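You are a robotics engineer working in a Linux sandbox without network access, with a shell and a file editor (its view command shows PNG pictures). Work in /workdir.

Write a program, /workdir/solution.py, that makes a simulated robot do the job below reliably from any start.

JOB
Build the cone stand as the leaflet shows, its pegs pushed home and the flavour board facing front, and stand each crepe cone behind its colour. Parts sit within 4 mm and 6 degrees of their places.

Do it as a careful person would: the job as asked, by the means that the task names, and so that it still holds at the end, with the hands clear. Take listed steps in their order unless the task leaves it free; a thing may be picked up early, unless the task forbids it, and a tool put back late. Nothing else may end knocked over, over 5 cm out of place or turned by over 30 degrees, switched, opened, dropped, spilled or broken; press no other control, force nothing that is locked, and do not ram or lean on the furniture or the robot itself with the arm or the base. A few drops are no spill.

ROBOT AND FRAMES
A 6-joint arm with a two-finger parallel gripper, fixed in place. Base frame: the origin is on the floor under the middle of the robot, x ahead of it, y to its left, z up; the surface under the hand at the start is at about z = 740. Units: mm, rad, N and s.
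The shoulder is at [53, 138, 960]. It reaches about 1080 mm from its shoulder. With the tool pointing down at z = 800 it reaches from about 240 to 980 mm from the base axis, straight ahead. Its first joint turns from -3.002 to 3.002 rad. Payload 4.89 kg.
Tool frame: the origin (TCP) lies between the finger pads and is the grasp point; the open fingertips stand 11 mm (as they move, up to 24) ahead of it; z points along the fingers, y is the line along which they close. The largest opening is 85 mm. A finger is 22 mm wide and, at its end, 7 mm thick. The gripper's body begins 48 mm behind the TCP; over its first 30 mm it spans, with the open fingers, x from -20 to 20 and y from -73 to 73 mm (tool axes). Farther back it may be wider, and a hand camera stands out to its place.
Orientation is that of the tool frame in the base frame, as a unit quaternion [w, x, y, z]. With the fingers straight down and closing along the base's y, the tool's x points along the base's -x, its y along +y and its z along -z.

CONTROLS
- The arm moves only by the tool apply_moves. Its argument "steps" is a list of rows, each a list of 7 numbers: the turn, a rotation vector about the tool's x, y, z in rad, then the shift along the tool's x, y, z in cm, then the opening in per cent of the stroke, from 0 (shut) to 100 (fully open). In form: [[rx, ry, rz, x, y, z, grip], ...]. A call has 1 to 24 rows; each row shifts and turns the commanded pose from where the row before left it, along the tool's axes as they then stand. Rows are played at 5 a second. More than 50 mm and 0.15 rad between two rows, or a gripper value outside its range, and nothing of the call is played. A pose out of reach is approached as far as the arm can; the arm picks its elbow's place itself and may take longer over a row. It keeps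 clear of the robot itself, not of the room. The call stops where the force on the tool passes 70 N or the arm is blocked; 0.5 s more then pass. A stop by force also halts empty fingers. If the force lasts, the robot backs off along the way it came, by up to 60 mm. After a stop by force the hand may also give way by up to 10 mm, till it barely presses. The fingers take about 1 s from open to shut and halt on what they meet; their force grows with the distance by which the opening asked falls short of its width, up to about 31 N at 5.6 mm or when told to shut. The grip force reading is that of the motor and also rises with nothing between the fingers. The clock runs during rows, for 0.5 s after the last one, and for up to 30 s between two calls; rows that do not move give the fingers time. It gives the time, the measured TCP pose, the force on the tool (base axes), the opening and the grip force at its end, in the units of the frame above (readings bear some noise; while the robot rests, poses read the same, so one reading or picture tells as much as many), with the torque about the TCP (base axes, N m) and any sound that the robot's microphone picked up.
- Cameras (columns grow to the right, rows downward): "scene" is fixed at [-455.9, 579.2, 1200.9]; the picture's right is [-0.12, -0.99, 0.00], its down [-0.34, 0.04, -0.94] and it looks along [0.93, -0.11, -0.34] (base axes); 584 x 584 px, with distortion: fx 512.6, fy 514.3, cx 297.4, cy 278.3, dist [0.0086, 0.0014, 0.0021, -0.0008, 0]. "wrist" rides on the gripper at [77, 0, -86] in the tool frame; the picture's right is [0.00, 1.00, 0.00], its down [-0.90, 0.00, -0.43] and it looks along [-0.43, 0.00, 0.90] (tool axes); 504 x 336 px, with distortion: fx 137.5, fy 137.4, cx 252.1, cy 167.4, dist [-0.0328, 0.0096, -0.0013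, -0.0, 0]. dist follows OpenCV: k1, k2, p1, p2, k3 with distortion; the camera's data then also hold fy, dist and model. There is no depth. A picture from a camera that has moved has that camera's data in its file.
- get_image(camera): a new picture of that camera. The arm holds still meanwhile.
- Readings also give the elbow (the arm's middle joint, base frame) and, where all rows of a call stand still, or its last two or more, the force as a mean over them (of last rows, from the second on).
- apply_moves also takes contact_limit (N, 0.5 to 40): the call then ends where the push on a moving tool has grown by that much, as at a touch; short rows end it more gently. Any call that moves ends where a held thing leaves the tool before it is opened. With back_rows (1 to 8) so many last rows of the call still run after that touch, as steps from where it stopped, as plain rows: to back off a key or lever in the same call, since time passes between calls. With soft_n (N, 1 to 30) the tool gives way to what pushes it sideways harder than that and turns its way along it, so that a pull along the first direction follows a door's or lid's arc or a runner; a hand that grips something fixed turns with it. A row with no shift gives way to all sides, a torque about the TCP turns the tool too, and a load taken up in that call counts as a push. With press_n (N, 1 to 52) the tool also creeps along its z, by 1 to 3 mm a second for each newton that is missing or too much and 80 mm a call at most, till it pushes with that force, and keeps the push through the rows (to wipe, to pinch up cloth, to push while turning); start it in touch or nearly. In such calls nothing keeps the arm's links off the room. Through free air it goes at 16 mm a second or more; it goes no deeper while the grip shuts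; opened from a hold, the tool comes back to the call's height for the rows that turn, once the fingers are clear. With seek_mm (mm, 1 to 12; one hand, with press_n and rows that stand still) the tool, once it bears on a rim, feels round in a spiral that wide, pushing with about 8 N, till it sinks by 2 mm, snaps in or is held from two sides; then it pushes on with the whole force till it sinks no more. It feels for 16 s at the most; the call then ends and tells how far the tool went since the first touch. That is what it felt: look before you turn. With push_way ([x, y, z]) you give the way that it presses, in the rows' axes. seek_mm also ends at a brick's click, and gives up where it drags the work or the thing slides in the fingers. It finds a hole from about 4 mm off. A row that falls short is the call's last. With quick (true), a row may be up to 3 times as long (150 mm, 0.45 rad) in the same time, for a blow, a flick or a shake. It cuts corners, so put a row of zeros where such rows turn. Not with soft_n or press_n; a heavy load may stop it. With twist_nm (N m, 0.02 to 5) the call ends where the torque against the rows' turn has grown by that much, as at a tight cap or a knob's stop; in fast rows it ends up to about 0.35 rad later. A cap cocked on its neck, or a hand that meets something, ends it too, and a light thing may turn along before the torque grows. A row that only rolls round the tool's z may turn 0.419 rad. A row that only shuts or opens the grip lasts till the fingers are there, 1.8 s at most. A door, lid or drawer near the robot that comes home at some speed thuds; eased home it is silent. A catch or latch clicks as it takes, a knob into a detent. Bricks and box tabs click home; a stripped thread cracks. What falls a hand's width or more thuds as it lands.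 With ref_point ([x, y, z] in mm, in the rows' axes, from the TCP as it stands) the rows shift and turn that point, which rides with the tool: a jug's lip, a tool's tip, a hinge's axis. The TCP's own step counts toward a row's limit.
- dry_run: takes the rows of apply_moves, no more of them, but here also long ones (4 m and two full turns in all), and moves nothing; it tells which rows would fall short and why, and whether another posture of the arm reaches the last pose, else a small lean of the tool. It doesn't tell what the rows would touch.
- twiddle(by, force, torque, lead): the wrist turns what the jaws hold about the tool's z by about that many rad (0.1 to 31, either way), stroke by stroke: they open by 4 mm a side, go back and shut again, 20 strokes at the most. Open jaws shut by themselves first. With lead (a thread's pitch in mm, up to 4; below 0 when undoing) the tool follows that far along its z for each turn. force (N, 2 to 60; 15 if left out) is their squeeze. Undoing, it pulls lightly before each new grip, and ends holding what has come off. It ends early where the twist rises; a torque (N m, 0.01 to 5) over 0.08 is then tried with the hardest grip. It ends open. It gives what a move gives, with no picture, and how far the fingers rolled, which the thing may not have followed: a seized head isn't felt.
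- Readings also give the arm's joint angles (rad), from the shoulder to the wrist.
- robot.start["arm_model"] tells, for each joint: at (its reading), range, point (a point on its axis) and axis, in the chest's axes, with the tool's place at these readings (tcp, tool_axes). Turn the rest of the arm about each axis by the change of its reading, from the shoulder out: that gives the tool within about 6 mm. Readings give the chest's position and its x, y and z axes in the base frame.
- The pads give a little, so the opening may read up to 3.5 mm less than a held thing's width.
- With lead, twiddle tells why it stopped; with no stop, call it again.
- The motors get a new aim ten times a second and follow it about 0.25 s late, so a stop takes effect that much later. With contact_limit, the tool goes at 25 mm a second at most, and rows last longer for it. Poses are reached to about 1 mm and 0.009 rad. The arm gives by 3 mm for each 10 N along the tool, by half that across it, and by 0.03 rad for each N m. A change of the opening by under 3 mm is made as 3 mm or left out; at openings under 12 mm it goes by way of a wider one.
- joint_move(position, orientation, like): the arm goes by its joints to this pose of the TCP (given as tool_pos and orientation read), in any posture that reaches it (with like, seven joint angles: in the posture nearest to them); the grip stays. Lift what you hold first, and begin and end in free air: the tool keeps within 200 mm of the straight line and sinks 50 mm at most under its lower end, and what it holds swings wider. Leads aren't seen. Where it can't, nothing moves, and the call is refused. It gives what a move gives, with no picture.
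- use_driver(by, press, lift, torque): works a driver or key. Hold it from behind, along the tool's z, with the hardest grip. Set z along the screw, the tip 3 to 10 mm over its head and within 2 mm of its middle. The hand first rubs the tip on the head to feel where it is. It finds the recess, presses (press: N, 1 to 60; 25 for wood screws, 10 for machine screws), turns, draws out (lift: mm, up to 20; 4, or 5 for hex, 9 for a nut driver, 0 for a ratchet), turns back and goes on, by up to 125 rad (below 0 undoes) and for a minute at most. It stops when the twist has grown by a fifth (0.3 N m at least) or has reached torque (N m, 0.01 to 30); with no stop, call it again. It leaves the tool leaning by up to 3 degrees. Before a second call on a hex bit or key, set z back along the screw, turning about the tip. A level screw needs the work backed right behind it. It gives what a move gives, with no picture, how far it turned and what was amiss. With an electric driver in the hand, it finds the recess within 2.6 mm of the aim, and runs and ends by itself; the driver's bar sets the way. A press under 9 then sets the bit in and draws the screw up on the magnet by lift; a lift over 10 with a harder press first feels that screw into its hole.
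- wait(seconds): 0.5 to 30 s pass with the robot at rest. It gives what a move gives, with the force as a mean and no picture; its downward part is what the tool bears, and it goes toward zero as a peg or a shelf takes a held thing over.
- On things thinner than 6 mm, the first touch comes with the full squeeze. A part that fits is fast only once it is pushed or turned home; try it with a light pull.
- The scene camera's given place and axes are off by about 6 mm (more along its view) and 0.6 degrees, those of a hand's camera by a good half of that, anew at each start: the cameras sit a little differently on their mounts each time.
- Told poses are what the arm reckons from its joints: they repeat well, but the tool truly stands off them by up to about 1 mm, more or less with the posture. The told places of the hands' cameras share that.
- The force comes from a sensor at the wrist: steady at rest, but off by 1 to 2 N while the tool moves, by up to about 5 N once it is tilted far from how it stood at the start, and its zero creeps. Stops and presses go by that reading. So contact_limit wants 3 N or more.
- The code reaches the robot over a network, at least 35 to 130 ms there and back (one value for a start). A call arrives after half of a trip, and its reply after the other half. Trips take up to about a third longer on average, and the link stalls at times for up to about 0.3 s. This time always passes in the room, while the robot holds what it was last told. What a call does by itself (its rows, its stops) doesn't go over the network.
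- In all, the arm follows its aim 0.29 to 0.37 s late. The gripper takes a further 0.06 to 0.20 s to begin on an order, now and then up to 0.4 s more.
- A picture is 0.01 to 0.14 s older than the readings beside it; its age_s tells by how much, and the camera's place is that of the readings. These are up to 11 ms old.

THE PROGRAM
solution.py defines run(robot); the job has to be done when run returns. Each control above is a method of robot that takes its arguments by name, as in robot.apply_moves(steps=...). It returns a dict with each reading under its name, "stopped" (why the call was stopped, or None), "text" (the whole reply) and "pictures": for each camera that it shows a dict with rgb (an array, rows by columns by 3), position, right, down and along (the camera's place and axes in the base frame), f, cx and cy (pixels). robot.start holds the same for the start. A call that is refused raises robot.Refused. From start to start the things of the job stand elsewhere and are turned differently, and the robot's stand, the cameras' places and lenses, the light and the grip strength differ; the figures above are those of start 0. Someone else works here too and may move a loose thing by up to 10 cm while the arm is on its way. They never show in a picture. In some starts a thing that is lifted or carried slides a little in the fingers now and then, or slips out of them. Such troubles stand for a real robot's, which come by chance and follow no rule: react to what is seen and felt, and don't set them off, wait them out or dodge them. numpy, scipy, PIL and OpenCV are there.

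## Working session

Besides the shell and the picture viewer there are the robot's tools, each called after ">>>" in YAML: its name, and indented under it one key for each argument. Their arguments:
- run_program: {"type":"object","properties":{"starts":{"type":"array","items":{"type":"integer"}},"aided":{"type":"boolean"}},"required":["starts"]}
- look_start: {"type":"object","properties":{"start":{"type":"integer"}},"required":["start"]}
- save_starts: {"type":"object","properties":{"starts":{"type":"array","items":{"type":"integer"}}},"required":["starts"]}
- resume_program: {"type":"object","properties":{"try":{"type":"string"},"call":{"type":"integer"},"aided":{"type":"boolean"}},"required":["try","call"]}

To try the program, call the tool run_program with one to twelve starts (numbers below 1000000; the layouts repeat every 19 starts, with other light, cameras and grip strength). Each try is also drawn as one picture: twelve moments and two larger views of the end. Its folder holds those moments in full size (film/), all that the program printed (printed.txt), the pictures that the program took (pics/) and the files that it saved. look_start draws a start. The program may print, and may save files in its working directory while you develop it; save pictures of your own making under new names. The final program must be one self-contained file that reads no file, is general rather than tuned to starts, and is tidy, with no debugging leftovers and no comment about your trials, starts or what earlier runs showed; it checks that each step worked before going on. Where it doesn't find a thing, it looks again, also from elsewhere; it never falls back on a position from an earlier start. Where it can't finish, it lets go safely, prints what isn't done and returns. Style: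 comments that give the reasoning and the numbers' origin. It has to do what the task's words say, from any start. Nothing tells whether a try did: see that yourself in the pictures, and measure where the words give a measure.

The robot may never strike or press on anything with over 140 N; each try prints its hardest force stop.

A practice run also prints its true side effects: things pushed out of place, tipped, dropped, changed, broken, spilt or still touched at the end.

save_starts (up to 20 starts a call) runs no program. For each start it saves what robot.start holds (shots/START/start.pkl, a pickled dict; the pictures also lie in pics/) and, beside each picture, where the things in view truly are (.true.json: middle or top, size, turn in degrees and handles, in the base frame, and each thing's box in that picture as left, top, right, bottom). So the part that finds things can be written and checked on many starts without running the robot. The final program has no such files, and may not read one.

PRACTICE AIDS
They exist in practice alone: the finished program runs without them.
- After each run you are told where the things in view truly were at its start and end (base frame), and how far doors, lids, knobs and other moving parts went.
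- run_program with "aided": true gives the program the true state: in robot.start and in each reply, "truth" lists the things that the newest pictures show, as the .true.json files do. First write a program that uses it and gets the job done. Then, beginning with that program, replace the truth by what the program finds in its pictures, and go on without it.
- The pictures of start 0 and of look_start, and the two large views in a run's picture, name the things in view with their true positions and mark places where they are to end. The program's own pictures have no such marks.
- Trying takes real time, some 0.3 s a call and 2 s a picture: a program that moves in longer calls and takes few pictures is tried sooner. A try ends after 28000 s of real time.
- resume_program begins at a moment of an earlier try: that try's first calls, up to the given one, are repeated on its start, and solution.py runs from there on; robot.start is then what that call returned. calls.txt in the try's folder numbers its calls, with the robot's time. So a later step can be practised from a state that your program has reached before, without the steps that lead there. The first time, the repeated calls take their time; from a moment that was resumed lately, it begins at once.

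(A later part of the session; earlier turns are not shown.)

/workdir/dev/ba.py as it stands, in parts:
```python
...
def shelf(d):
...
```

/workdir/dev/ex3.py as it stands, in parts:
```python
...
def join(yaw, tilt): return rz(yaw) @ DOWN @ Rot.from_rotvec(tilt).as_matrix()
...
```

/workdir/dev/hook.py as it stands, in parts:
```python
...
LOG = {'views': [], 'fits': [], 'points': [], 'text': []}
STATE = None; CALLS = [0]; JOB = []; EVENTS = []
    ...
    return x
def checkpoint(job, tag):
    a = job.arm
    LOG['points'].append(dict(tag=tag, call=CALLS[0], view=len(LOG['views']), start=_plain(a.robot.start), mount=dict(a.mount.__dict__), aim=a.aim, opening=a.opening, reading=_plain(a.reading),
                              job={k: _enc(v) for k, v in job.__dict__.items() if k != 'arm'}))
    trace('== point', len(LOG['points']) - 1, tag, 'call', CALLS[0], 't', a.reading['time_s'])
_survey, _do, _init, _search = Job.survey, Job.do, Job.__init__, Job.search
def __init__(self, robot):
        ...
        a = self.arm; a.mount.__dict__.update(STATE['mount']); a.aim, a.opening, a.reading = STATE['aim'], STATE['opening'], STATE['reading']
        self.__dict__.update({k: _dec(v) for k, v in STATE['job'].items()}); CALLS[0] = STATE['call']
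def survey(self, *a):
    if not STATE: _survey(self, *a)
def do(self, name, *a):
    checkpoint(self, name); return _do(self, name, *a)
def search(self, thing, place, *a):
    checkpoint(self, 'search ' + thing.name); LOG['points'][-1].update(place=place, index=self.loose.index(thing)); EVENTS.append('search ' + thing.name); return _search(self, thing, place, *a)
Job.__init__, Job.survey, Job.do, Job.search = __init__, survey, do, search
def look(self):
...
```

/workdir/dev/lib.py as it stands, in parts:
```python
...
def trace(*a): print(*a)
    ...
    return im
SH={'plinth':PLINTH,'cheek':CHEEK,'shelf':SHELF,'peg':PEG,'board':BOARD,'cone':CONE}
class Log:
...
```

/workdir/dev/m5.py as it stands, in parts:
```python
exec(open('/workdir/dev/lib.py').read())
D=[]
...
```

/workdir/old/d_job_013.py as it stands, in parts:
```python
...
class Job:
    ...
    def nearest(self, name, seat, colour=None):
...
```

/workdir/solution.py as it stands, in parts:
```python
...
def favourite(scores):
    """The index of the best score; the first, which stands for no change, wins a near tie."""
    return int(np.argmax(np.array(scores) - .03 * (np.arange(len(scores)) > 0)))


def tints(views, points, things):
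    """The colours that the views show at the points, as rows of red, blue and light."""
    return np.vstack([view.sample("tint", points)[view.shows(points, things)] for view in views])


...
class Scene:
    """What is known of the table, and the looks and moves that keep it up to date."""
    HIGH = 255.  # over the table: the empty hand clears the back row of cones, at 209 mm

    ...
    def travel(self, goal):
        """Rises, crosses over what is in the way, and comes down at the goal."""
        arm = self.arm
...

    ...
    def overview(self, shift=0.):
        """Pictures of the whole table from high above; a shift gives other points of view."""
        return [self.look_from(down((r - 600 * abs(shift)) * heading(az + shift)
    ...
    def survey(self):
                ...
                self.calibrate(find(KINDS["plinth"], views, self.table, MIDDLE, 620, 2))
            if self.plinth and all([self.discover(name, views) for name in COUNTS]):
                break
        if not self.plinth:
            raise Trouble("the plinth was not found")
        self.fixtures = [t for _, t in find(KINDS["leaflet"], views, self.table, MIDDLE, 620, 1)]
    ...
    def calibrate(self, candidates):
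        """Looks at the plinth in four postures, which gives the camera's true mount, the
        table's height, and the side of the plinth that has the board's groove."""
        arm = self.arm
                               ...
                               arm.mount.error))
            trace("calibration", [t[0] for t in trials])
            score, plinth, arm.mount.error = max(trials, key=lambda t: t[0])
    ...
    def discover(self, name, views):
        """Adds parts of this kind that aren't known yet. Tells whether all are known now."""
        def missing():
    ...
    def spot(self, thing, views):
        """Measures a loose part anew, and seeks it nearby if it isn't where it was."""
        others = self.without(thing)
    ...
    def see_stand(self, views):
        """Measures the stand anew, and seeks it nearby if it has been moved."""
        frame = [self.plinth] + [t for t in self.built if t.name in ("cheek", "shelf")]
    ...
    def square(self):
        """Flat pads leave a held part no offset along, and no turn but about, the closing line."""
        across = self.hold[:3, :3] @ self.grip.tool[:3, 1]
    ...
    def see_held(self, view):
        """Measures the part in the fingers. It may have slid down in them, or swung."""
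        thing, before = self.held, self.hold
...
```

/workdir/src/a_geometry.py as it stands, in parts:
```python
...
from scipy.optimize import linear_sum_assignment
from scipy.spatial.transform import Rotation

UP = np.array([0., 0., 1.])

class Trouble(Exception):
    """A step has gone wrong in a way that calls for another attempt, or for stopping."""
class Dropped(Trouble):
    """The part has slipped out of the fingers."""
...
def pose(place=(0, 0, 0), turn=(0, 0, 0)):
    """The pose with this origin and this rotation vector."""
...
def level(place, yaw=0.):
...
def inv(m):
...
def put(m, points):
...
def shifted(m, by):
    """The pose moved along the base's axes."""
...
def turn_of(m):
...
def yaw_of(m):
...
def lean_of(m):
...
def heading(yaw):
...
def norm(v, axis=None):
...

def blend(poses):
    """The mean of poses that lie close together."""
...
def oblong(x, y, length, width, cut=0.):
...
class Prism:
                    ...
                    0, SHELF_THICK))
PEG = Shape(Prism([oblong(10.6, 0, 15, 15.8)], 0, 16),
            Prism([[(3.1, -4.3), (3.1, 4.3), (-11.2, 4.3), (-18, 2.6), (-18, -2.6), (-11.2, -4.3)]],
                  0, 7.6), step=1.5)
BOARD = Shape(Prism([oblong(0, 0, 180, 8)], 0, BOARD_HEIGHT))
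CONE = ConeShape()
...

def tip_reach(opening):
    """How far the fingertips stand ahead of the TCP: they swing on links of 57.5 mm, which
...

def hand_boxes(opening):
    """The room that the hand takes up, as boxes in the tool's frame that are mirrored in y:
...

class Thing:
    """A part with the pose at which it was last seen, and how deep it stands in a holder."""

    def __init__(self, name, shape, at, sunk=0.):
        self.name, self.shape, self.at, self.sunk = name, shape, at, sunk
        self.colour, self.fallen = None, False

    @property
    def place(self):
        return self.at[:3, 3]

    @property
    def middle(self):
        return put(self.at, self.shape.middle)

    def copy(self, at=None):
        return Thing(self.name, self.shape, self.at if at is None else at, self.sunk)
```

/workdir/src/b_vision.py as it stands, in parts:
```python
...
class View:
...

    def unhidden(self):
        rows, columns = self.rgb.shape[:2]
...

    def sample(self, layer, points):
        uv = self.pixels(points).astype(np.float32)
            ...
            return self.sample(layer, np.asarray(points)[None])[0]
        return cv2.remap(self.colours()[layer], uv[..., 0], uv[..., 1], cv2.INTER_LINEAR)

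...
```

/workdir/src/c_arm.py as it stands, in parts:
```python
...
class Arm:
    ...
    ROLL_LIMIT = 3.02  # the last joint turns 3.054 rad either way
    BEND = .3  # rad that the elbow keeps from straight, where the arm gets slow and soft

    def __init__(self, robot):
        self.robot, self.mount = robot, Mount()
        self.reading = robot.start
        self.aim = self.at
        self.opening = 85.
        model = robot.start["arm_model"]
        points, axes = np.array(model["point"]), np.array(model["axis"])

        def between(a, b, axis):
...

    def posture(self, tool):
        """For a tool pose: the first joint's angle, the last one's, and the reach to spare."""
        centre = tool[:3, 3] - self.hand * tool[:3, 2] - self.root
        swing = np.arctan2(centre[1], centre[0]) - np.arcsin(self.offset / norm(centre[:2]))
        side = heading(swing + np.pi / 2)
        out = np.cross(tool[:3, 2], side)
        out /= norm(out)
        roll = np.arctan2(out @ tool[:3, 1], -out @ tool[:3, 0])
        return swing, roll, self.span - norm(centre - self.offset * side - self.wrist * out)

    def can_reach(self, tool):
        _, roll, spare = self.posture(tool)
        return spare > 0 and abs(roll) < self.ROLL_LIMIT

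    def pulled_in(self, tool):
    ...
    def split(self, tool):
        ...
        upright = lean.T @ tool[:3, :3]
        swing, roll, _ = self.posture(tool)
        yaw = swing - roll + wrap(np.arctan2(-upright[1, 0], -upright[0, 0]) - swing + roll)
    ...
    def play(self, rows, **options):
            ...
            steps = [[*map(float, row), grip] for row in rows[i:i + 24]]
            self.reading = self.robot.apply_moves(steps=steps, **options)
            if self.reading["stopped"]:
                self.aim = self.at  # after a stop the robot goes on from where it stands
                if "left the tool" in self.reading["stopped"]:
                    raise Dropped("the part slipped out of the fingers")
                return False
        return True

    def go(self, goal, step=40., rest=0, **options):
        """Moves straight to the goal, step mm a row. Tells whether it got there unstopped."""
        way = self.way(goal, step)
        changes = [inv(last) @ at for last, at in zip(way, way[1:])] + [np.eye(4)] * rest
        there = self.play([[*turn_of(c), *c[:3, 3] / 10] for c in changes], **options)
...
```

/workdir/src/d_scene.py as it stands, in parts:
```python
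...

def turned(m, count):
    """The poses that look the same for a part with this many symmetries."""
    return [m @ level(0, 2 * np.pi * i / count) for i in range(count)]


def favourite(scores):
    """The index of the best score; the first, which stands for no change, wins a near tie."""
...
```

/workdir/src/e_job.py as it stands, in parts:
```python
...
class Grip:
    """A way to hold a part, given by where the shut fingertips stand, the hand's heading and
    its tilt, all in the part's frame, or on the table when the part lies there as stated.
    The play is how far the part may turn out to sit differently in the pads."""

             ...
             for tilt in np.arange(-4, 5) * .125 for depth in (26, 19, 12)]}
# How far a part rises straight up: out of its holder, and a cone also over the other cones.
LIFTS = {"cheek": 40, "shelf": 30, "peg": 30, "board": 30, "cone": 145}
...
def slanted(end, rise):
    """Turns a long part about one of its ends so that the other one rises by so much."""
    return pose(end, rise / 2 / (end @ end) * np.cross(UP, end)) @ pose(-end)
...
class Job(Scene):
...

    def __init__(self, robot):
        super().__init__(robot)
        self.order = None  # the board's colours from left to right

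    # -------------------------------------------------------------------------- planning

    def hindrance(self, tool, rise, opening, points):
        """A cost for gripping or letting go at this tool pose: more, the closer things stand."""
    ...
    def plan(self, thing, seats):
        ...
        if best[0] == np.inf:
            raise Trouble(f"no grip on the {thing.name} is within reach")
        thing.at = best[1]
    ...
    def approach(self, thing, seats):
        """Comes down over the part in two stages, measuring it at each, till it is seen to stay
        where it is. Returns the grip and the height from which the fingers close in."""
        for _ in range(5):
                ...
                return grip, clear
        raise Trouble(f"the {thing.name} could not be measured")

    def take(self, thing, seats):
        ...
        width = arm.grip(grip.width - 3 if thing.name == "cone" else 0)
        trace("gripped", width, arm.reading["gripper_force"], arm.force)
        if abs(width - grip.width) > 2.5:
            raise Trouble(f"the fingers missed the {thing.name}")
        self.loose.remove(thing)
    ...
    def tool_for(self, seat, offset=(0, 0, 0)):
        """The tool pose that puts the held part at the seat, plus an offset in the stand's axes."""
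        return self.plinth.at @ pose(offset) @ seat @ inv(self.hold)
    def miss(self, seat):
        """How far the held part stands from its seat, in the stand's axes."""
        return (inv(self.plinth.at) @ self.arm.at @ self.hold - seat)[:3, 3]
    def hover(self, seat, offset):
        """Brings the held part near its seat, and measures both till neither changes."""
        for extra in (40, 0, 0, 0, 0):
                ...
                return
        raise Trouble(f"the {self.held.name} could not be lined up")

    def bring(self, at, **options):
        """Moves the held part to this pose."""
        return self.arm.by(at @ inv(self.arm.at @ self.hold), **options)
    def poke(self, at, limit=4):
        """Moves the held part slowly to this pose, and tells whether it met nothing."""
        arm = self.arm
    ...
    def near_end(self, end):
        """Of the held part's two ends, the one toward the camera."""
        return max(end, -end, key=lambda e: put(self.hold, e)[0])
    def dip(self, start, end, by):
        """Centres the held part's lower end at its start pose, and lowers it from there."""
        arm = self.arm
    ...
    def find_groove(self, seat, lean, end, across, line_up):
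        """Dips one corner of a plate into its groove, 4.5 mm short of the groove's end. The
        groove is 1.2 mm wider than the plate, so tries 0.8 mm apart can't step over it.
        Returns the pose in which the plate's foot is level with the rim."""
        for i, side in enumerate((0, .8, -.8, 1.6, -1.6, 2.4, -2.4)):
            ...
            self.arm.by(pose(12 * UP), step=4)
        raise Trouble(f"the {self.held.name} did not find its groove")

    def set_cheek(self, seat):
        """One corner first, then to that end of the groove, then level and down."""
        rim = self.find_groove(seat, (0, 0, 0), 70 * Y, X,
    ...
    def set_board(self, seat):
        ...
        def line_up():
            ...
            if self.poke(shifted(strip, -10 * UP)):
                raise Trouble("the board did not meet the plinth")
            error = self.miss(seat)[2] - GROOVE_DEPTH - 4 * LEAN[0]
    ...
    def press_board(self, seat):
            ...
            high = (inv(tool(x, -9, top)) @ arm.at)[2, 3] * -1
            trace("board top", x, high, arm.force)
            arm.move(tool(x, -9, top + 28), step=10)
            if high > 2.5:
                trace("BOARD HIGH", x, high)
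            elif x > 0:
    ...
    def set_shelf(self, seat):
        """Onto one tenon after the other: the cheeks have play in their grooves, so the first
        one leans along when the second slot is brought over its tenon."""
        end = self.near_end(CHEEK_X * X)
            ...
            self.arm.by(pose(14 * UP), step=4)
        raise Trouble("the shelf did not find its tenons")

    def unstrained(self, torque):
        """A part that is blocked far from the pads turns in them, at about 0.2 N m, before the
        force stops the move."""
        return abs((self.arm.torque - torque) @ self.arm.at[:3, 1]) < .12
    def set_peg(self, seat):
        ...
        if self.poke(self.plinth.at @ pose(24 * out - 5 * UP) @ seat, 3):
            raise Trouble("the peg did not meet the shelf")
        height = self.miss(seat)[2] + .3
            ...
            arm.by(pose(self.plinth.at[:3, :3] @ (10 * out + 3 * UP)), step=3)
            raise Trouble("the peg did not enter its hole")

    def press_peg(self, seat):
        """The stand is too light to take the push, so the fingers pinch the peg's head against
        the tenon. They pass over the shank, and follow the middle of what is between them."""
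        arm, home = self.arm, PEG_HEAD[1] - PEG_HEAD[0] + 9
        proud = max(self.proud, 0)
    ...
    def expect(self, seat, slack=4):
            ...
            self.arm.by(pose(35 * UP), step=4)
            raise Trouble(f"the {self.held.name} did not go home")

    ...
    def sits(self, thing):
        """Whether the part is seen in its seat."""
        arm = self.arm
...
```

```bash
cd /workdir; mkdir -p old/015 && cp src/*.py old/015/
python3 - <<'E'
def sub(f,a,b):
    s=open(f).read(); assert s.count(a)==1,(f,a,s.count(a)); open(f,'w').write(s.replace(a,b))
def cut(f,a,b,new):
    s=open(f).read(); i=s.index(a); j=s.index(b,i) if b else len(s); open(f,'w').write(s[:i]+new+s[j:])
G='src/a_geometry.py'; V='src/b_vision.py'; A='src/c_arm.py'
sub(G,'UP = np.array([0., 0., 1.])','X, Y, UP = np.eye(3)')
cut(G,'PEG = Shape(','BOARD = Shape','''PEG = Shape(Prism([oblong(10.5, 0, 15.4, 15.2)], 0, 15.9),
            Prism([[(2.8, -4.9), (2.8, 4.9), (-13.5, 4.9), (-18, 2.6), (-18, -2.6), (-13.5, -4.9)]],
                  0, 7.2), step=1.5)
''')
sub(G,'''def tip_reach(opening):''','''def lying(shape, about=X, angle=0.):
    """The pose of a part that is turned so, and rests on z = 0 with its middle over the origin."""
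    at = pose(turn=angle * about)
    return shifted(at, (*-put(at, shape.middle)[:2], -put(at, shape.skin)[:, 2].min()))


QUARTER = np.pi / 2
RESTS = {  # the ways in which each kind of part stays on a table
    "cheek": [lying(CHEEK, Y, a) for a in (QUARTER, -QUARTER)],
    "shelf": [lying(SHELF)],
    "peg": [lying(PEG), lying(PEG, Y, QUARTER)]
    + [lying(PEG, X, a) for a in (QUARTER, -QUARTER, np.pi)],
    "board": [lying(BOARD)] + [lying(BOARD, about, a) for about in (X, Y)
                               for a in (QUARTER, -QUARTER)] + [lying(BOARD, X, np.pi)],
    "cone": [lying(CONE, Y, QUARTER - .2)]}


def tip_reach(opening):''')
cut(G,'def hand_boxes','class Thing','''def hand_boxes(width, opening):
    """The room that the hand takes up between two openings, as boxes in the tool's frame that
    are mirrored in y: x from, x to, y from, y to, z from, z to."""
    inner, half, tip = width / 2, opening / 2, tip_reach(width)
    return np.array([(-11, 11, inner, half + 8, tip - 6, tip),  # fingertip
                     (-11.5, 11.5, inner, half + 14, tip - 38, tip - 6),  # finger
                     (-18, 18, half, half + 32, tip - 55, tip - 38),  # its links
                     (-18, 18, 0, min(half + 45, 73), tip - 70, tip - 55),
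                     (-20, 20, 0, 73, -103, tip - 70),
                     (-40, 40, 0, 40, -250, -103),  # body
                     (-58, -20, 0, 20, -122, -80),  # box on its back
                     (40, 104, 0, 16, -130, -84)])  # camera


def box_gaps(boxes, tool, points, floor):
    """How far each of the hand's boxes is from the points and from the floor's height."""
    low, high = boxes[:, ::2], boxes[:, 1::2]
    at = put(inv(tool), points)
    at = at[at[:, 2] < 35]
    at[:, 1] = abs(at[:, 1])
    beyond = np.maximum(low - at[:, None], at[:, None] - high)
    gaps = (norm(beyond.clip(0), 2) + beyond.max(2).clip(None, 0)).min(0, initial=99)
    rise = np.array([tool[2, 0], -abs(tool[2, 1]), tool[2, 2]])
    return np.minimum(gaps, tool[2, 3] + np.minimum(low * rise, high * rise).sum(1) - floor)


def hand_points(opening):
    """Points all through the hand, its corners among them, in the tool's frame."""
    half = np.array([point for box in hand_boxes(opening, opening) for point in itertools.product(
        *np.linspace(box[::2], box[1::2], 3).T)])
    return np.vstack([half, half * (1, -1, 1)])


''')
cut(G,'class Thing',None,'''class Thing:
    """A part with the pose at which it was last seen, and how deep it stands in a holder."""

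    def __init__(self, name, shape, at, sunk=0.):
        self.name, self.shape, self.at, self.sunk = name, shape, at, sunk
        self.known = True  # false while its pose is only a guess
        self.colour = None  # of a cone; of the board, its three colours from left to right
        self.step = None  # of the leaflet, once it is built in

    @property
    def place(self):
        return self.at[:3, 3]

    @property
    def middle(self):
        return put(self.at, self.shape.middle)

    @property
    def skin(self):
        return put(self.at, self.shape.skin)

    def copy(self, at=None):
        return Thing(self.name, self.shape, self.at if at is None else at, self.sunk)

    def alike(self, at=None):
        """The poses in which it looks and serves the same as in this one."""
        at = self.at if at is None else at
        return turned(at, {"shelf": 2, "cone": 24}.get(self.name, 1))

    def offset(self, at):
        """How far it is shifted and turned from a pose."""
        shift = self.middle - put(at, self.shape.middle)
        if self.name == "cone":
            return shift, lean_of(inv(at) @ self.at)
        return shift, min(norm(turn_of(inv(at) @ m)) for m in self.alike())
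''')
sub(G,'''def blend(poses):''','''def turned(m, count):
    """The pose, turned about its own z in so many even steps."""
    return [m @ level(0, 2 * np.pi * i / count) for i in range(count)]


def blend(poses):''')

# ---- vision
cut(V,'    def unhidden(self):','    def sample(','''    def rays(self):
        """The lines of sight of every fourth pixel, in the base frame."""
        rows, columns = self.rgb.shape[:2]
        grid = np.stack(np.meshgrid(np.arange(1.5, columns, 4), np.arange(1.5, rows, 4)), -1)
        flat = (grid - self.centre) / self.focus
        r2 = (flat ** 2).sum(2, keepdims=True)
        flat /= 1 + r2 * (self.dist[0] + r2 * self.dist[1])
        return np.dstack([flat, np.ones_like(r2)]) @ self.camera[:3, :3].T

    def widened(self, coarse):
        """A mask over the rays, shrunk by one of them and brought to the picture's size."""
        return cv2.resize(cv2.erode(coarse.astype(np.float32), np.ones((3, 3))),
                          self.rgb.shape[1::-1])

    def unhidden(self):
        far = put(inv(self.tool), self.eye + 300 * self.rays())
        hidden = self.hand.hides(far.reshape(-1, 3), put(inv(self.tool), self.eye))
        return self.widened(~hidden.reshape(far.shape[:2]))

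''')
sub(V,'''        return cv2.remap(self.colours()[layer], uv[..., 0], uv[..., 1], cv2.INTER_LINEAR)''','''        return cv2.remap(self.colours()[layer], uv[..., 0], uv[..., 1], cv2.INTER_LINEAR)''')
open(V,'a').write('''

# --------------------------------------------------------------------- finding fallen parts

class Ground:
    """A map of the table that tells where nothing stands but parts of the job."""
    CELL, HALF = 5., 300

    def __init__(self, views, height, parts):
        self.height = height
        axis = (np.arange(2 * self.HALF) - self.HALF + .5) * self.CELL
        self.grid = np.stack(np.meshgrid(axis, axis, [height], indexing="ij"), -1)[:, :, 0]
        green = np.max([v.sample("green", self.grid) * v.sample("free", self.grid)
                        for v in views], 0)
        self.bare = cv2.morphologyEx(np.uint8(green > .5) | self.covered(parts, 5),
                                     cv2.MORPH_OPEN, np.ones((3, 3)))

    def cells(self, points):
        cells = (points[..., :2] / self.CELL + self.HALF).clip(0, 2 * self.HALF - 1).astype(int)
        return cells[..., 0], cells[..., 1]

    def covered(self, things, margin):
        mask = np.zeros(self.grid.shape[:2], np.uint8)
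        for thing in things:
            cv2.fillConvexPoly(mask, cv2.convexHull(np.int32(self.cells(thing.skin)).T[:, ::-1]
                                                    .copy()), 1)
        return cv2.dilate(mask, np.ones((margin, margin)))

    def room(self, things):
        """For each cell, its distance from the table's edge and from all that stands on it."""
        free = self.bare * (1 - self.covered(things, 1))
        return self.CELL * cv2.distanceTransform(free, cv2.DIST_L2, 5)


MATERIALS = {"plinth": "walnut", "cheek": "wood", "shelf": "wood", "peg": "blue", "tray": "white"}


def novelty(view, name, things, ground):
    """For each pixel, how likely a part of this kind lies along its ray: 1 where the bare table
    should be seen and isn't, 0 where it is seen, and a half where nothing can be told."""
    layers, rays = view.colours(), view.rays()
    reach = (view.eye[2] - ground.height) / (-rays[..., 2:]).clip(.05)
    likely = .5 + .5 * view.widened(ground.bare[ground.cells(view.eye + reach * rays)])
    for thing in sorted(things, key=lambda t: t.middle[2]):
        uv = view.pixels(thing.skin)
        uv = uv[uv[:, 0] != -99]
        if len(uv):
            mask = cv2.fillConvexPoly(np.zeros(likely.shape, np.uint8),
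                                      cv2.convexHull(np.int32(uv.round())), 1)
            mask = cv2.dilate(mask, np.ones((3, 3))) > 0
            # On a known thing, only a colour other than its own is news.
            own = layers[MATERIALS[thing.name]][mask] if thing.name in MATERIALS else 1
            likely[mask] = .9 - .4 * own
    fits = .5 + .5 * layers[MATERIALS[name]] if name in MATERIALS else 1
    likely = (1 - layers["green"]) * (.5 + (likely - .5) * (2 * fits - 1))
    return np.float32(.5 + (likely - .5) * layers["free"])


def seek(thing, views, things, ground, centre, radius):
    """Poses of any kind in which the part fills space that all views show to be taken by
    something new: a list of (score, pose), the best first. Guesses that start from each way
    of lying, and from tumbled poses, are improved by random steps that get ever smaller."""
    shape, random = thing.shape, np.random.default_rng(0)
    size = np.ptp(shape.skin, axis=0).max()
    cell = radius / 70
    axis = np.arange(-radius, radius, cell)
    heights = ground.height + np.arange(0, min(centre[2] - ground.height + radius, 240), cell)
    grid = np.stack(np.meshgrid(centre[0] + axis, centre[1] + axis, heights, indexing="ij"), -1)
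    seen = []
    for view in views:
        uv = np.float32(view.pixels(grid.reshape(len(axis), -1, 3)))
        seen.append(cv2.remap(novelty(view, thing.name, things, ground), uv[..., 0], uv[..., 1],
                              cv2.INTER_LINEAR, borderValue=.5).reshape(grid.shape[:3]))
    # Views that tell nothing about a cell are left out of its mean.
    weights = abs(np.array(seen) - .5) + .05
    taken = np.pad(((weights * seen).sum(0) / weights.sum(0) + np.min(seen, 0).clip(0, .5) * 2
                    * np.mean(seen, 0)) / 2, 1)
    corner = grid[0, 0, 0] - cell
    points = shape.skin[random.choice(len(shape.skin), 150)] - shape.middle

    def score(turns, places):
        at = np.einsum("...ij,nj->...ni", turns, points) + places[..., None, :]
        index = np.round((at - corner) / cell).clip(0, np.array(taken.shape) - 1).astype(int)
        return taken[index[..., 0], index[..., 1], index[..., 2]].mean(-1)

    rests = [level(0, yaw) @ rest for rest in RESTS[thing.name] + [np.eye(4)]
             for yaw in np.arange(8) * np.pi / 4]
    turns = np.array([m[:3, :3] for m in rests] + list(Rotation.random(32, random).as_matrix()))
    odds = np.exp(16 * taken[1:-1, 1:-1, 1:-1].astype(float)).ravel()
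    places = grid.reshape(-1, 3)[random.choice(len(odds), (len(turns), 150), p=odds / odds.sum())]
    each = np.arange(len(turns))
    places = places[each, score(turns[:, None], places).argmax(1)]
    for stride in np.geomspace(.25, .015, 40):
        steps = stride * random.normal(size=(len(turns), 30, 6)) * (np.arange(30) > 0)[:, None]
        steps *= random.random(steps.shape) < .5
        tried = (Rotation.from_rotvec(steps[..., :3].reshape(-1, 3)).as_matrix()
                 .reshape(len(turns), -1, 3, 3) @ turns[:, None],
                 places[:, None] + steps[..., 3:] * size / 2)
        scores = score(*tried)
        turns, places = (t[each, scores.argmax(1)] for t in tried)
    found = []
    for i in np.argsort(-scores.max(1)):
        at = pose(places[i], Rotation.from_matrix(turns[i]).as_rotvec()) @ pose(-shape.middle)
        offsets = [thing.copy(at).offset(other) for _, other in found]
        if all(norm(shift) > size / 10 or turn > .3 for shift, turn in offsets):
            found.append((float(scores[i].max()), at))
    return found
''')

# ---- arm
sub(A,'''    def posture(self, tool):
        """For a tool pose: the first joint's angle, the last one's, and the reach to spare."""
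        centre = tool[:3, 3] - self.hand * tool[:3, 2] - self.root
        swing = np.arctan2(centre[1], centre[0]) - np.arcsin(self.offset / norm(centre[:2]))
        side = heading(swing + np.pi / 2)
        out = np.cross(tool[:3, 2], side)
        out /= norm(out)
        roll = np.arctan2(out @ tool[:3, 1], -out @ tool[:3, 0])
        return swing, roll, self.span - norm(centre - self.offset * side - self.wrist * out)
''','''    def posture(self, tool):
        """For a tool pose: the first joint's angle, the last one's, the reach to spare, and the
        middles of the wrist's housings and of the forearm's end."""
        centre = tool[:3, 3] - self.hand * tool[:3, 2] - self.root
        swing = (np.arctan2(centre[1], centre[0])
                 - np.arcsin(min(self.offset / norm(centre[:2]), 1)))
        side = heading(swing + np.pi / 2)
        out = np.cross(tool[:3, 2], side)
        out /= norm(out)
        roll = np.arctan2(out @ tool[:3, 1], -out @ tool[:3, 0])
        end = centre - self.offset * side - self.wrist * out
        links = [centre, centre - self.wrist * out, end, end + 80 * (UP - heading(swing))]
        return swing, roll, self.span - norm(end), self.root + links
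''')
sub(A,'''        _, roll, spare = self.posture(tool)
        return spare > 0 and abs(roll) < self.ROLL_LIMIT''','''        _, roll, spare, _ = self.posture(tool)
        return 0 < spare < self.span - self.FOLDED and abs(roll) < self.ROLL_LIMIT''')
sub(A,"swing, roll, _ = self.posture(tool)","swing, roll = self.posture(tool)[:2]")
sub(A,'''slow and soft
''','''slow and soft
    FOLDED = 230.  # the wrist comes no nearer to the shoulder than this
    GIRTH = 62.  # radius of a ball round each housing of the wrist
''')
E
grep -n "def sample" -A6 src/b_vision.py; ls runs/013*/trace.txt; grep -h -e DROPPED -e "== point.*search" runs/013*/trace.txt
```

```text
134:    def sample(self, layer, points):
135-        uv = self.pixels(points).astype(np.float32)
136-        if uv.ndim == 2:
137-            return self.sample(layer, np.asarray(points)[None])[0]
138-        return cv2.remap(self.colours()[layer], uv[..., 0], uv[..., 1], cv2.INTER_LINEAR)
139-
140-    def edges_near(self, points, directions, reach):ls: cannot access 'runs/013*/trace.txt': No such file or directory
grep: runs/013*/trace.txt: No such file or directory
```

```bash
cd /workdir; cat > src/d_scene.py <<'E'


# ------------------------------------------------------------------------------------ scene

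PADS = pose((0, 0, 12))  # the point of the tool about which a held part swings
MIDDLE = np.array([480., 400.])  # of the area that the arm reaches on the table
COUNTS = {"shelf": 2, "cheek": 2, "board": 1, "peg": 4, "cone": 6}
FLAVOURS = ["red", "yellow", "brown"]
# Shares of edge points that agree. Right fits reach 0.65 to 0.95 and wrong ones mostly under
# 0.45, but a shelf that is off by one hole reaches 0.67.
SEEN, SURE = .55, .75


def favourite(scores):
    """The index of the best score; the first, which stands for no change, wins a near tie."""
    return int(np.argmax(np.array(scores) - .03 * (np.arange(len(scores)) > 0)))


def tints(views, points, things):
    """The colours that the views show at the points, as rows of red, blue and light."""
    return np.vstack([view.sample("tint", points)[view.shows(points, things)] for view in views])


def share_out(names, red, yellow):
    """Gives each of some things one of the names, by how red and how yellow it looks."""
    merit = np.array([{"red": red, "yellow": yellow, "brown": 0 * red}[name] for name in names])
    return [names[i] for i in linear_sum_assignment(merit.T, maximize=True)[1]]


class Scene:
    """What is known of the table, and the looks and moves that keep it up to date."""
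    HIGH = 255.  # over the table: the empty hand clears the back row of cones, at 216 mm

    def __init__(self, robot):
        self.arm = Arm(robot)
        self.table = 740.
        self.plinth, self.ground = None, None
        self.loose, self.built, self.fixtures = [], [], []
        self.holes = []  # of the tray, as the poses of the cones that stood in them
        self.held, self.grip, self.hold = None, None, None  # hold: the part's pose in the tool

    @property
    def things(self):
        return [t for t in [self.plinth] + self.built + self.loose + self.fixtures
                if t and t.known]

    def without(self, thing):
        return [t for t in self.things if t is not thing]

    def obstacles(self, thing=None):
        return np.vstack([np.zeros((1, 3))] + [t.skin for t in self.without(thing)])

    def upright(self, thing):
        """Whether the part stands as the kit is laid out."""
        return (lean_of(thing.at) < .06
                and abs(thing.place[2] - self.table - KINDS[thing.name].foot) < 6)

    # ---------------------------------------------------------------------------- moving

    def gaps(self, tool, width, opening, points):
        """How far each box of the hand, and last the wrist, is from the points and the table."""
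        links = self.arm.posture(tool)[3]
        wrist = min(cdist(links, points[::4]).min(), links[:, 2].min() - self.table)
        near = points[cdist(points, tool[None, :3, 3] - 90 * tool[:3, 2])[:, 0] < 180]
        return np.r_[box_gaps(hand_boxes(width, opening), tool, near, self.table),
                     wrist - Arm.GIRTH]

    def headroom(self, goal):
        """The height at which the tool crosses to the goal, 20 mm clear of everything. A part is
        carried no higher than that, so that it hasn't far to fall."""
        arm, points, cell = self.arm, self.obstacles(), 5
        heights = np.full((600, 600), self.table, np.float32)
        np.maximum.at(heights, tuple((points[:, :2].T / cell + 300).astype(int)), points[:, 2])
        heights = cv2.dilate(heights, np.ones((9, 9)))
        moving = np.vstack([hand_points(arm.width), hand_points(arm.opening)]
                           + ([put(self.hold, self.held.shape.skin)] if self.held else []))
        ball = Arm.GIRTH * np.c_[circle(0, 0, .7, 8), -np.ones(8)]
        far = norm((goal - arm.aim)[:2, 3]) > 200
        needed = [self.table + self.HIGH * (far and not self.held)]
        for at in arm.way(goal, 15):
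            points = np.vstack([put(at, moving), *(arm.posture(at)[3][:, None] + ball)])
            below = heights[tuple((points[:, :2].T / cell + 300).astype(int))]
            needed.append(at[2, 3] + (below - points[:, 2]).max() + 20)
        return max(needed)

    def travel(self, goal):
        """Rises, crosses over what is in the way, and comes down at the goal."""
        arm = self.arm
        if norm((goal - arm.aim)[:2, 3]) > 15 or norm(turn_of(inv(goal) @ arm.aim)) > .15:
            height = self.headroom(goal)
            for end in (arm.aim, goal):
                if end[2, 3] < height:
                    arm.move(arm.pulled_in(shifted(end, (height - end[2, 3]) * UP)))
        arm.move(goal, rest=1)

    def look(self):
        view = self.arm.look()
        if self.held:
            self.held.at = view.tool @ self.hold
        return view

    def look_from(self, goal):
        self.travel(self.arm.pulled_in(goal))
        return self.look()

    def look_around(self, place, height, radius=115.):
        """Pictures from four sides of a place, with the camera this high over the table or as
        much higher as keeps the hand 20 mm clear. It sits 77 mm beside and 86 mm over the TCP."""
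        arm, points, views = self.arm, self.obstacles(), []
        if not self.held:
            arm.opening = 85.
        swing = arm.posture(down(place, 0))[0] + arm.random.uniform(-.3, .3)
        for yaw in swing + np.array([-2.3, -.77, .77, 2.3]):
            tool = arm.pulled_in(down((*(place + (77 - radius) * heading(yaw))[:2],
                                       self.table + height - 86), yaw))
            while self.gaps(tool, 0, 85, points).min() < 20:
                tool = arm.pulled_in(shifted(tool, 10 * UP))
            views.append(self.look_from(tool))
        return views

    def overview(self, shift=0.):
        """Pictures of the whole table from high above; a shift gives other points of view."""
        return [self.look_from(down((r - 600 * abs(shift)) * heading(az + shift)
                                    + (self.table + 360) * UP, az + 3 * shift, tilt))
                for az, r, tilt in ((0, 640, 0), (.44, 600, 0), (.87, 600, 0), (1.31, 640, 0),
                                    (1.22, 760, .26), (.73, 720, .26), (.26, 780, .26))]

    # ------------------------------------------------------------------------- surveying

    def survey(self):
        """Finds the parts that aren't known yet, their holders, the leaflet and the bare table.
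        It looks up to three times, from other places each time."""
        views = []
        for shift in (0, .2, -.2):
            views += self.overview(shift)
            if not self.plinth:
                self.calibrate(find(KINDS["plinth"], views, self.table, MIDDLE, 620, 2))
            if self.plinth and all([self.discover(name, views) for name in COUNTS]):
                break
        if not self.plinth:
            raise Trouble("the plinth was not found")
        self.ground = Ground(views, self.table, [self.plinth] + self.loose)
        if self.fixtures:
            return
        self.fixtures = [t for _, t in find(KINDS["leaflet"], views, self.table, MIDDLE, 620, 1)]
        self.holes = [t.at for t in self.loose if t.name == "cone"]
        for kind, name, shape in (("cheek", "rack", RACK), ("board", "holder", HOLDER),
                                  ("cone", "tray", TRAY)):
            parts = [t for t in self.loose if t.name == kind]
            if parts:
                places = np.array([t.place[:2] for t in parts])
                row = np.linalg.svd(places - places.mean(0))[2][0]
                yaw = np.arctan2(row[1], row[0]) if kind == "cone" else yaw_of(parts[0].at)
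                self.fixtures.append(Thing(name, shape, level((*places.mean(0), self.table), yaw)))

    def calibrate(self, candidates):
        """Looks at the plinth in four postures, which gives the camera's true mount, the
        table's height, and the side of the plinth that has the board's groove."""
        arm = self.arm
        for _, plinth in candidates:
            swing = arm.posture(down(plinth.place, 0))[0]
            views = [self.look_from(shifted(down(plinth.place + 255 * UP, swing + turn, tilt),
                                            (50 - 280 * tilt) * heading(swing + turn)))
                     for turn, tilt in ((-1.9, 0), (0, .3), (0, -.45), (1.9, 0))]
            # It may have been moved since the overview.
            found = find(KINDS["plinth"], views, self.table, plinth.place, 130, 1)
            trials = []
            for at in turned(found[0][1].at if found else plinth.at, 2):
                arm.mount.error = np.eye(4)
                trial = plinth.copy(at)
                fit([trial], views[1:3])
                calibrate(arm.mount, views, [trial], [])
                trials.append((min(agreement([trial], [view]) for view in views), trial,
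                               arm.mount.error))
            trace("calibration", [t[0] for t in trials])
            score, plinth, arm.mount.error = max(trials, key=lambda t: t[0])
            if score > SEEN:
                self.plinth, self.table = plinth, plinth.place[2]
                return
            arm.mount.error = np.eye(4)

    def is_taken(self, trial, thing=None):
        """Whether a known part of the same kind lies where much of this one is thought to."""
        return any(other.name == trial.name
                   and np.mean(KDTree(other.skin).query(trial.skin)[0] < 4) > .4
                   for other in self.without(thing))

    def discover(self, name, views):
        """Adds parts of this kind that aren't known yet. Tells whether all are known now."""
        def missing():
            return COUNTS[name] - sum(t.name == name for t in self.built + self.loose)

        if missing():
            for _, thing in find(KINDS[name], views, self.table, MIDDLE, 620, COUNTS[name] + 3):
                score = fit([thing], views, self.things)
                trace("discover", name, score, thing.place)
                if missing() and score > .5 and not self.is_taken(thing):
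                    self.loose.append(thing)
        return not missing()

    # ------------------------------------------------------------------------- following

    def spot(self, thing, views):
        """Measures a loose part anew, and seeks it nearby if it isn't where it was."""
        others = self.without(thing)
        best = thing.copy()
        score = fit([best], views, others, frame=level(thing.middle))
        for radius in (40, 130) if self.upright(thing) else ():
            for _, trial in find(KINDS[thing.name], views, self.table, thing.place, radius, 3):
                # A board looks alike both ways round, but is hardly turned far when it is moved.
                if thing.name == "board":
                    trial.at = min(turned(trial.at, 2), key=lambda at: thing.offset(at)[1])
                agrees = fit([trial], views, others)
                if agrees > score + .05 and not self.is_taken(trial, thing):
                    best, score = trial, agrees
            if score > SURE:
                break
        trace("spot", thing.name, score, best.middle - thing.middle)
        if score > SEEN:
            thing.at = best.at
        return score > SEEN

    def settled(self, thing):
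        """The part laid down exactly, if it lies on the table in nearly one of its ways."""
        for rest in RESTS[thing.name]:
            change = thing.at @ inv(rest)
            if lean_of(change) < .15 and abs(change[2, 3] - self.table) < 5:
                return thing.copy(level((*thing.middle[:2], self.table), yaw_of(change)) @ rest)
        return None

    def locate(self, thing, views, centre, radius):
        """Finds a part that may lie in any way within a square round the centre."""
        others, trials = self.without(thing), []
        for filled, at in seek(thing, views, others, self.ground, centre, radius)[:10]:
            trial = Thing(thing.name, thing.shape, at)
            score = fit([trial], views, others, ANY_WAY, frame=level(trial.middle))
            if thing.name == "shelf" and trial.at[2, 2] < 0:
                trial.at = trial.at @ pose(SHELF_THICK * UP, np.pi * X)
            if thing.name == "cone":  # its x is made to point down, as in its way of lying
                trial.at = trial.at @ level(0, np.arctan2(-trial.at[2, 1], -trial.at[2, 0]))
            trials.append((score, filled, trial))
            trial = self.settled(trial)
            if trial:
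                trials.append((fit([trial], views, others, frame=level(trial.middle)) + .04,
                               filled, trial))
        trials = [t for t in trials if t[0] > SEEN and not self.is_taken(t[2], thing)]
        trials.sort(key=lambda t: -t[0] - t[1])
        trace("locate", thing.name, *[np.r_[s, f, t.middle, t.at[2, :3]] * (100, 100, 1, 1, 1, 1, 1, 1) for s, f, t in trials[:3]])
        if trials:
            thing.at, thing.sunk, thing.known = trials[0][2].at, 0., True
        return bool(trials)

    def search(self, thing):
        """Looks for a part that has fallen or been moved: round the place where it was last,
        then all over the table. Where it is found, it is measured from close by."""
        size = np.ptp(thing.shape.skin, axis=0).max()
        last = np.r_[thing.middle[:2], self.table + 60]
        for nearby in (True, False):
            thing.known = False
            views = self.look_around(last, 360) if nearby else self.overview()
            self.see_stand(views)
            if nearby:
                places = [last]
            else:
                places = [np.r_[MIDDLE + (x, y), last[2]] for x in (-300, 0, 300)
                          for y in (-300, 0, 300)]
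            for place in sorted(places, key=lambda p: norm(p - last)):
                if self.locate(thing, views, place, 170 + size / 2):
                    close = self.look_around(thing.middle,
                                             thing.middle[2] - self.table + 130 + size / 2)
                    self.see_stand(close)
                    if self.locate(thing, close, thing.middle, 30 + size * .7):
                        if thing.name == "board":
                            self.read_board(thing, close)
                        return
                    thing.known = False
        raise Trouble(f"the {thing.name} was not found")

    def see_stand(self, views):
        """Measures the stand anew, and seeks it nearby if it has been moved."""
        frame = [self.plinth] + [t for t in self.built if t.name in ("cheek", "shelf")]
        others = [t for t in self.things if t not in frame] + [self.held] * bool(self.held)
        if min(norm(view.eye - self.plinth.place) for view in views) > 450:
            return False

        def attempt(at):
            change = at @ inv(self.plinth.at)
            group = [t.copy(change @ t.at) for t in frame]
            return fit(group, views, others, (8, 8, 1, 0, 0, .1)), group[0].at

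        score, at = attempt(self.plinth.at)
        if score < SEEN:
            guesses = [at for _, t in find(KINDS["plinth"], views, self.table, at[:3, 3], 130, 1)
                       for at in turned(t.at, 2)]
            guesses += [at @ level((x, y, 0), yaw) for x in (-15, 0, 15) for y in (-15, 0, 15)
                        for yaw in (-.07, 0, .07)]
            score, at = max([(score, at)] + [attempt(g) for g in guesses], key=lambda a: a[0])
        change = at @ inv(self.plinth.at)
        trace("stand", score, (inv(self.plinth.at) @ at)[:3, 3], turn_of(change)[2])
        if score > SEEN:
            for thing in [self.plinth] + self.built:
                thing.at = change @ thing.at
        return score > SEEN

    def square(self):
        """Flat pads leave a held part no offset along, and no turn but about, the closing line."""
        across = self.hold[:3, :3] @ self.grip.tool[:3, 1]
        skew = Rotation.align_vectors([0, 1, 0], across)[0].as_rotvec()
        self.hold = PADS @ pose(turn=skew) @ inv(PADS) @ self.hold
        self.hold[1, 3] -= (self.hold @ self.grip.tool @ PADS)[1, 3]

    def see_held(self, view):
        """Measures the part in the fingers. It may have slid down in them, or swung."""
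        thing, play = self.held, self.grip.play
        before = self.hold  # trace
        self.square()
        # A frame between the pads, with its y along the closing line and its z downward.
        pads = view.tool @ PADS
        pads = pads @ pose(turn=np.arctan2(-pads[2, 0], -pads[2, 2]) * Y)

        def trial(slid, swung):
            return thing.copy(pads @ pose(slid * UP, swung * Y) @ inv(pads) @ view.tool @ self.hold)

        def best_of(trials, leeway):
            scores = [fit([t], [view], self.things, leeway, (3, 2, 1.5, 1.5), pads) for t in trials]
            return max(scores), trials[favourite(scores)]

        score, best = best_of([trial(slid, swung) for slid in (0, 4, 8)
                               for swung in ((0, .05, -.05) if play[4] else (0,))], play)
        if score < SURE:
            wider = [trial(slid, swung) for slid in (0, 5, 10, 15)
                     for swung in np.arange(-1.6, 1.6, .04)]
            wider.sort(key=lambda t: -agreement([t], [view], self.things))
            other = best_of(wider[:8], (*play[:4], .04, play[5]))
            if other[0] > max(score, SEEN) + .12:
                score, best = other
                trace("SWUNG", thing.name, score)
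        if score > SEEN:
            self.hold = inv(view.tool) @ best.at
        thing.at = view.tool @ self.hold
        d = inv(PADS) @ self.hold @ inv(before) @ PADS  # trace
        trace("held", score, d[:3, 3], turn_of(d), (inv(PADS) @ self.hold @ self.grip.tool @ PADS)[:3, 3])

    # --------------------------------------------------------------------------- colours

    def read_board(self, board, views):
        """Turns the board's pose so that its print is at the front and upright, and notes the
        colours. Each patch is about 50 mm wide, between 25 and 53 mm up."""
        # The blank back is even; on the front, yellow has far less blue than the others.
        board.colour, contrast = None, .2
        for at in turned(board.at, 2) + turned(board.at @ pose(BOARD_HEIGHT * UP, np.pi * X), 2):
            patches = [tints(views, put(at, [(x + dx, -4.6, z) for dx in range(-15, 16, 5)
                                             for z in (36, 41, 46)]), [board] + self.things)
                       for x in (-58, 0, 58)]
            if min(map(len, patches)) > 9:
                red, blue, _ = np.transpose([np.median(p, 0) for p in patches])
                trace("patches", red, blue)
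                if np.ptp(blue) > contrast:
                    best, board.colour, contrast = at, share_out(FLAVOURS, red, -blue), np.ptp(blue)
        if board.colour:
            board.at = best

    def read_cones(self, cones, views):
        """Notes the cones' colours by the fruit round the cream. Against the table, only the red
        fruit is redder than 1, and only the yellow has no parts darker than -0.55."""
        fruit = np.vstack([np.c_[circle(0, 0, r), np.full(24, CONE.RIM + 1)] for r in (13, 16, 19)])
        seen = [tints(views, put(cone.at, fruit), ()) for cone in cones]
        if min(map(len, seen)) < 50:
            return
        names = FLAVOURS * 2
        for other in self.built + self.loose:
            if other.name == "cone" and other not in cones:
                names.remove(other.colour)
        red = np.array([np.quantile(s[:, 0], .9) for s in seen]) - 1
        yellow = np.array([np.quantile(s[:, 2], .2) for s in seen]) + .55
        trace("fruit", red, yellow)
        for cone, colour in zip(cones, share_out(names, red, yellow)):
            cone.colour = colour
E
cat > src/e_plan.py <<'E'


# ------------------------------------------------------------------------- grips and places

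class Grip:
    """A way to hold a part, given by where the shut fingertips stand, the hand's heading and
    its tilt, all in the part's frame, or on the table when the part lies there in a rest.
    Only a final grip serves to put the part in its seat."""

    def __init__(self, cost, width, tips, yaw, tilt=0., rest=np.eye(4), final=True, room=14.):
        self.cost, self.width, self.opening, self.final = cost, width, width + room, final
        self.tool = inv(rest) @ down(tips, yaw, tilt) @ pose((0, 0, -tip_reach(width)))


def rescue_grips(name, points, lines, final):
    """Grips over these points of a part that lies in one of its rests, along those of the lines
    (axis, width) that are level then. Taken with the hand tilted one way and put down with it
    tilted the other way, the part makes a quarter turn."""
    shape, grips = KINDS[name].shape, []
    for rest, point, (axis, width) in itertools.product(RESTS[name], points, lines):
        line, (x, y, z) = rest[:3, :3] @ axis, put(rest, point)
        for side, tilt, clear in itertools.product((QUARTER, -QUARTER),
                                                   (0, .35, -.35, .7, -.7, .87, -.87), (1., 3.5)):
            # A tilted finger, 22 mm wide, comes nearest to the table with one corner.
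            tips = (x, y, max(z - 14, 0) + clear + 11 * abs(np.sin(tilt)))
            grip = Grip(8 + 4 * clear, width, tips, np.arctan2(line[1], line[0]) + side, tilt,
                        rest, final)
            fingers = hand_boxes(grip.opening - 4, grip.opening)
            if abs(line[2]) < .1 and box_gaps(fingers, grip.tool, shape.skin, -np.inf).min() > 1:
                grips.append(grip)
    return grips


BOTH_WAYS = (0., np.pi)
GRIPS = {
    # Across the back tenon: the cheek can't swing, and the camera sees its whole face.
    "cheek": [Grip(0, 26, (0, TENON_Y, SHOULDERS[1] + 3), yaw) for yaw in BOTH_WAYS]
    + rescue_grips("cheek", [(0, TENON_Y, SHOULDERS[1] + 14), (0, -TENON_Y, SHOULDERS[0] + 14)],
                   [(Y, 26)], True),
    "shelf": [Grip(abs(x) / 5 + 30 * abs(tilt), 56, (x, 0, z + 11 * abs(tilt)), yaw, tilt)
              for yaw in BOTH_WAYS for x in (0, -20, 20, -45, 45)
              for z, tilt in ((1.5, 0), (1.5, .4), (1.5, -.4))]
    + [Grip(15 + abs(x) / 5, 56, (x, 0, 6), yaw) for yaw in BOTH_WAYS for x in (0, -45, 45)],
    # The pads end 1.5 mm behind the head's face.
    "peg": [Grip(0, 16, (PEG_HEAD[0] + 12.5, 0, 2), yaw) for yaw in BOTH_WAYS]
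    + rescue_grips("peg", [(10.5, 0, 8)], [(Y, 16), (UP, 17)], False),
    # By its upper 16 mm only, as the fingers' links have little room in front of the shelf.
    "board": [Grip(abs(x - 25) / 5, 8, (-x * np.cos(yaw), 0, BOARD_HEIGHT - 16), yaw)
              for yaw in BOTH_WAYS for x in (25, 0, 45, -25)]
    + rescue_grips("board", [(x, 0, BOARD_HEIGHT / 2) for x in (-70, 0, 70)],
                   [(UP, BOARD_HEIGHT), (Y, 8)], False),
    # By the rim, so that it hangs upright. Far and fallen cones need a tilted hand.
    "cone": [Grip(abs(tilt) * 12 + (26 - depth) / 3, 50,
                  (depth * np.sin(tilt), 0, CONE.RIM - depth * np.cos(tilt)), 0, tilt, room=11)
             for tilt in (*np.arange(-7, 8) * .125, -1.35, 1.35) for depth in (26, 19, 12)]}
# How far a part may turn out to sit differently in the pads: mm across, along the closing line
# and down, then rad about these. A peg is too small for one picture to tell more than a slide.
PLAY = {"cheek": (4, .4, 4, .01, .04, .01), "shelf": (4, .4, 4, .002, .04, .002),
        "board": (4, .4, 4, .002, .04, .002), "cone": (4, .4, 4, .05, .04, .05),
        "peg": (0, 0, 4, 0, 0, 0)}
# How far a part rises straight up: out of its holder, and a cone also over the other cones.
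LIFTS = {"cheek": 40, "shelf": 30, "peg": 30, "board": 30, "cone": 145}

FOOT = PLINTH_TOP - GROOVE_DEPTH  # the height at which the cheeks and the board stand
ROW_Y = (CHEEK_Y - TENON_Y, CHEEK_Y + TENON_Y)  # front and back
SHELF_TOP = [FOOT + z + SHELF_THICK for z in SHOULDERS]
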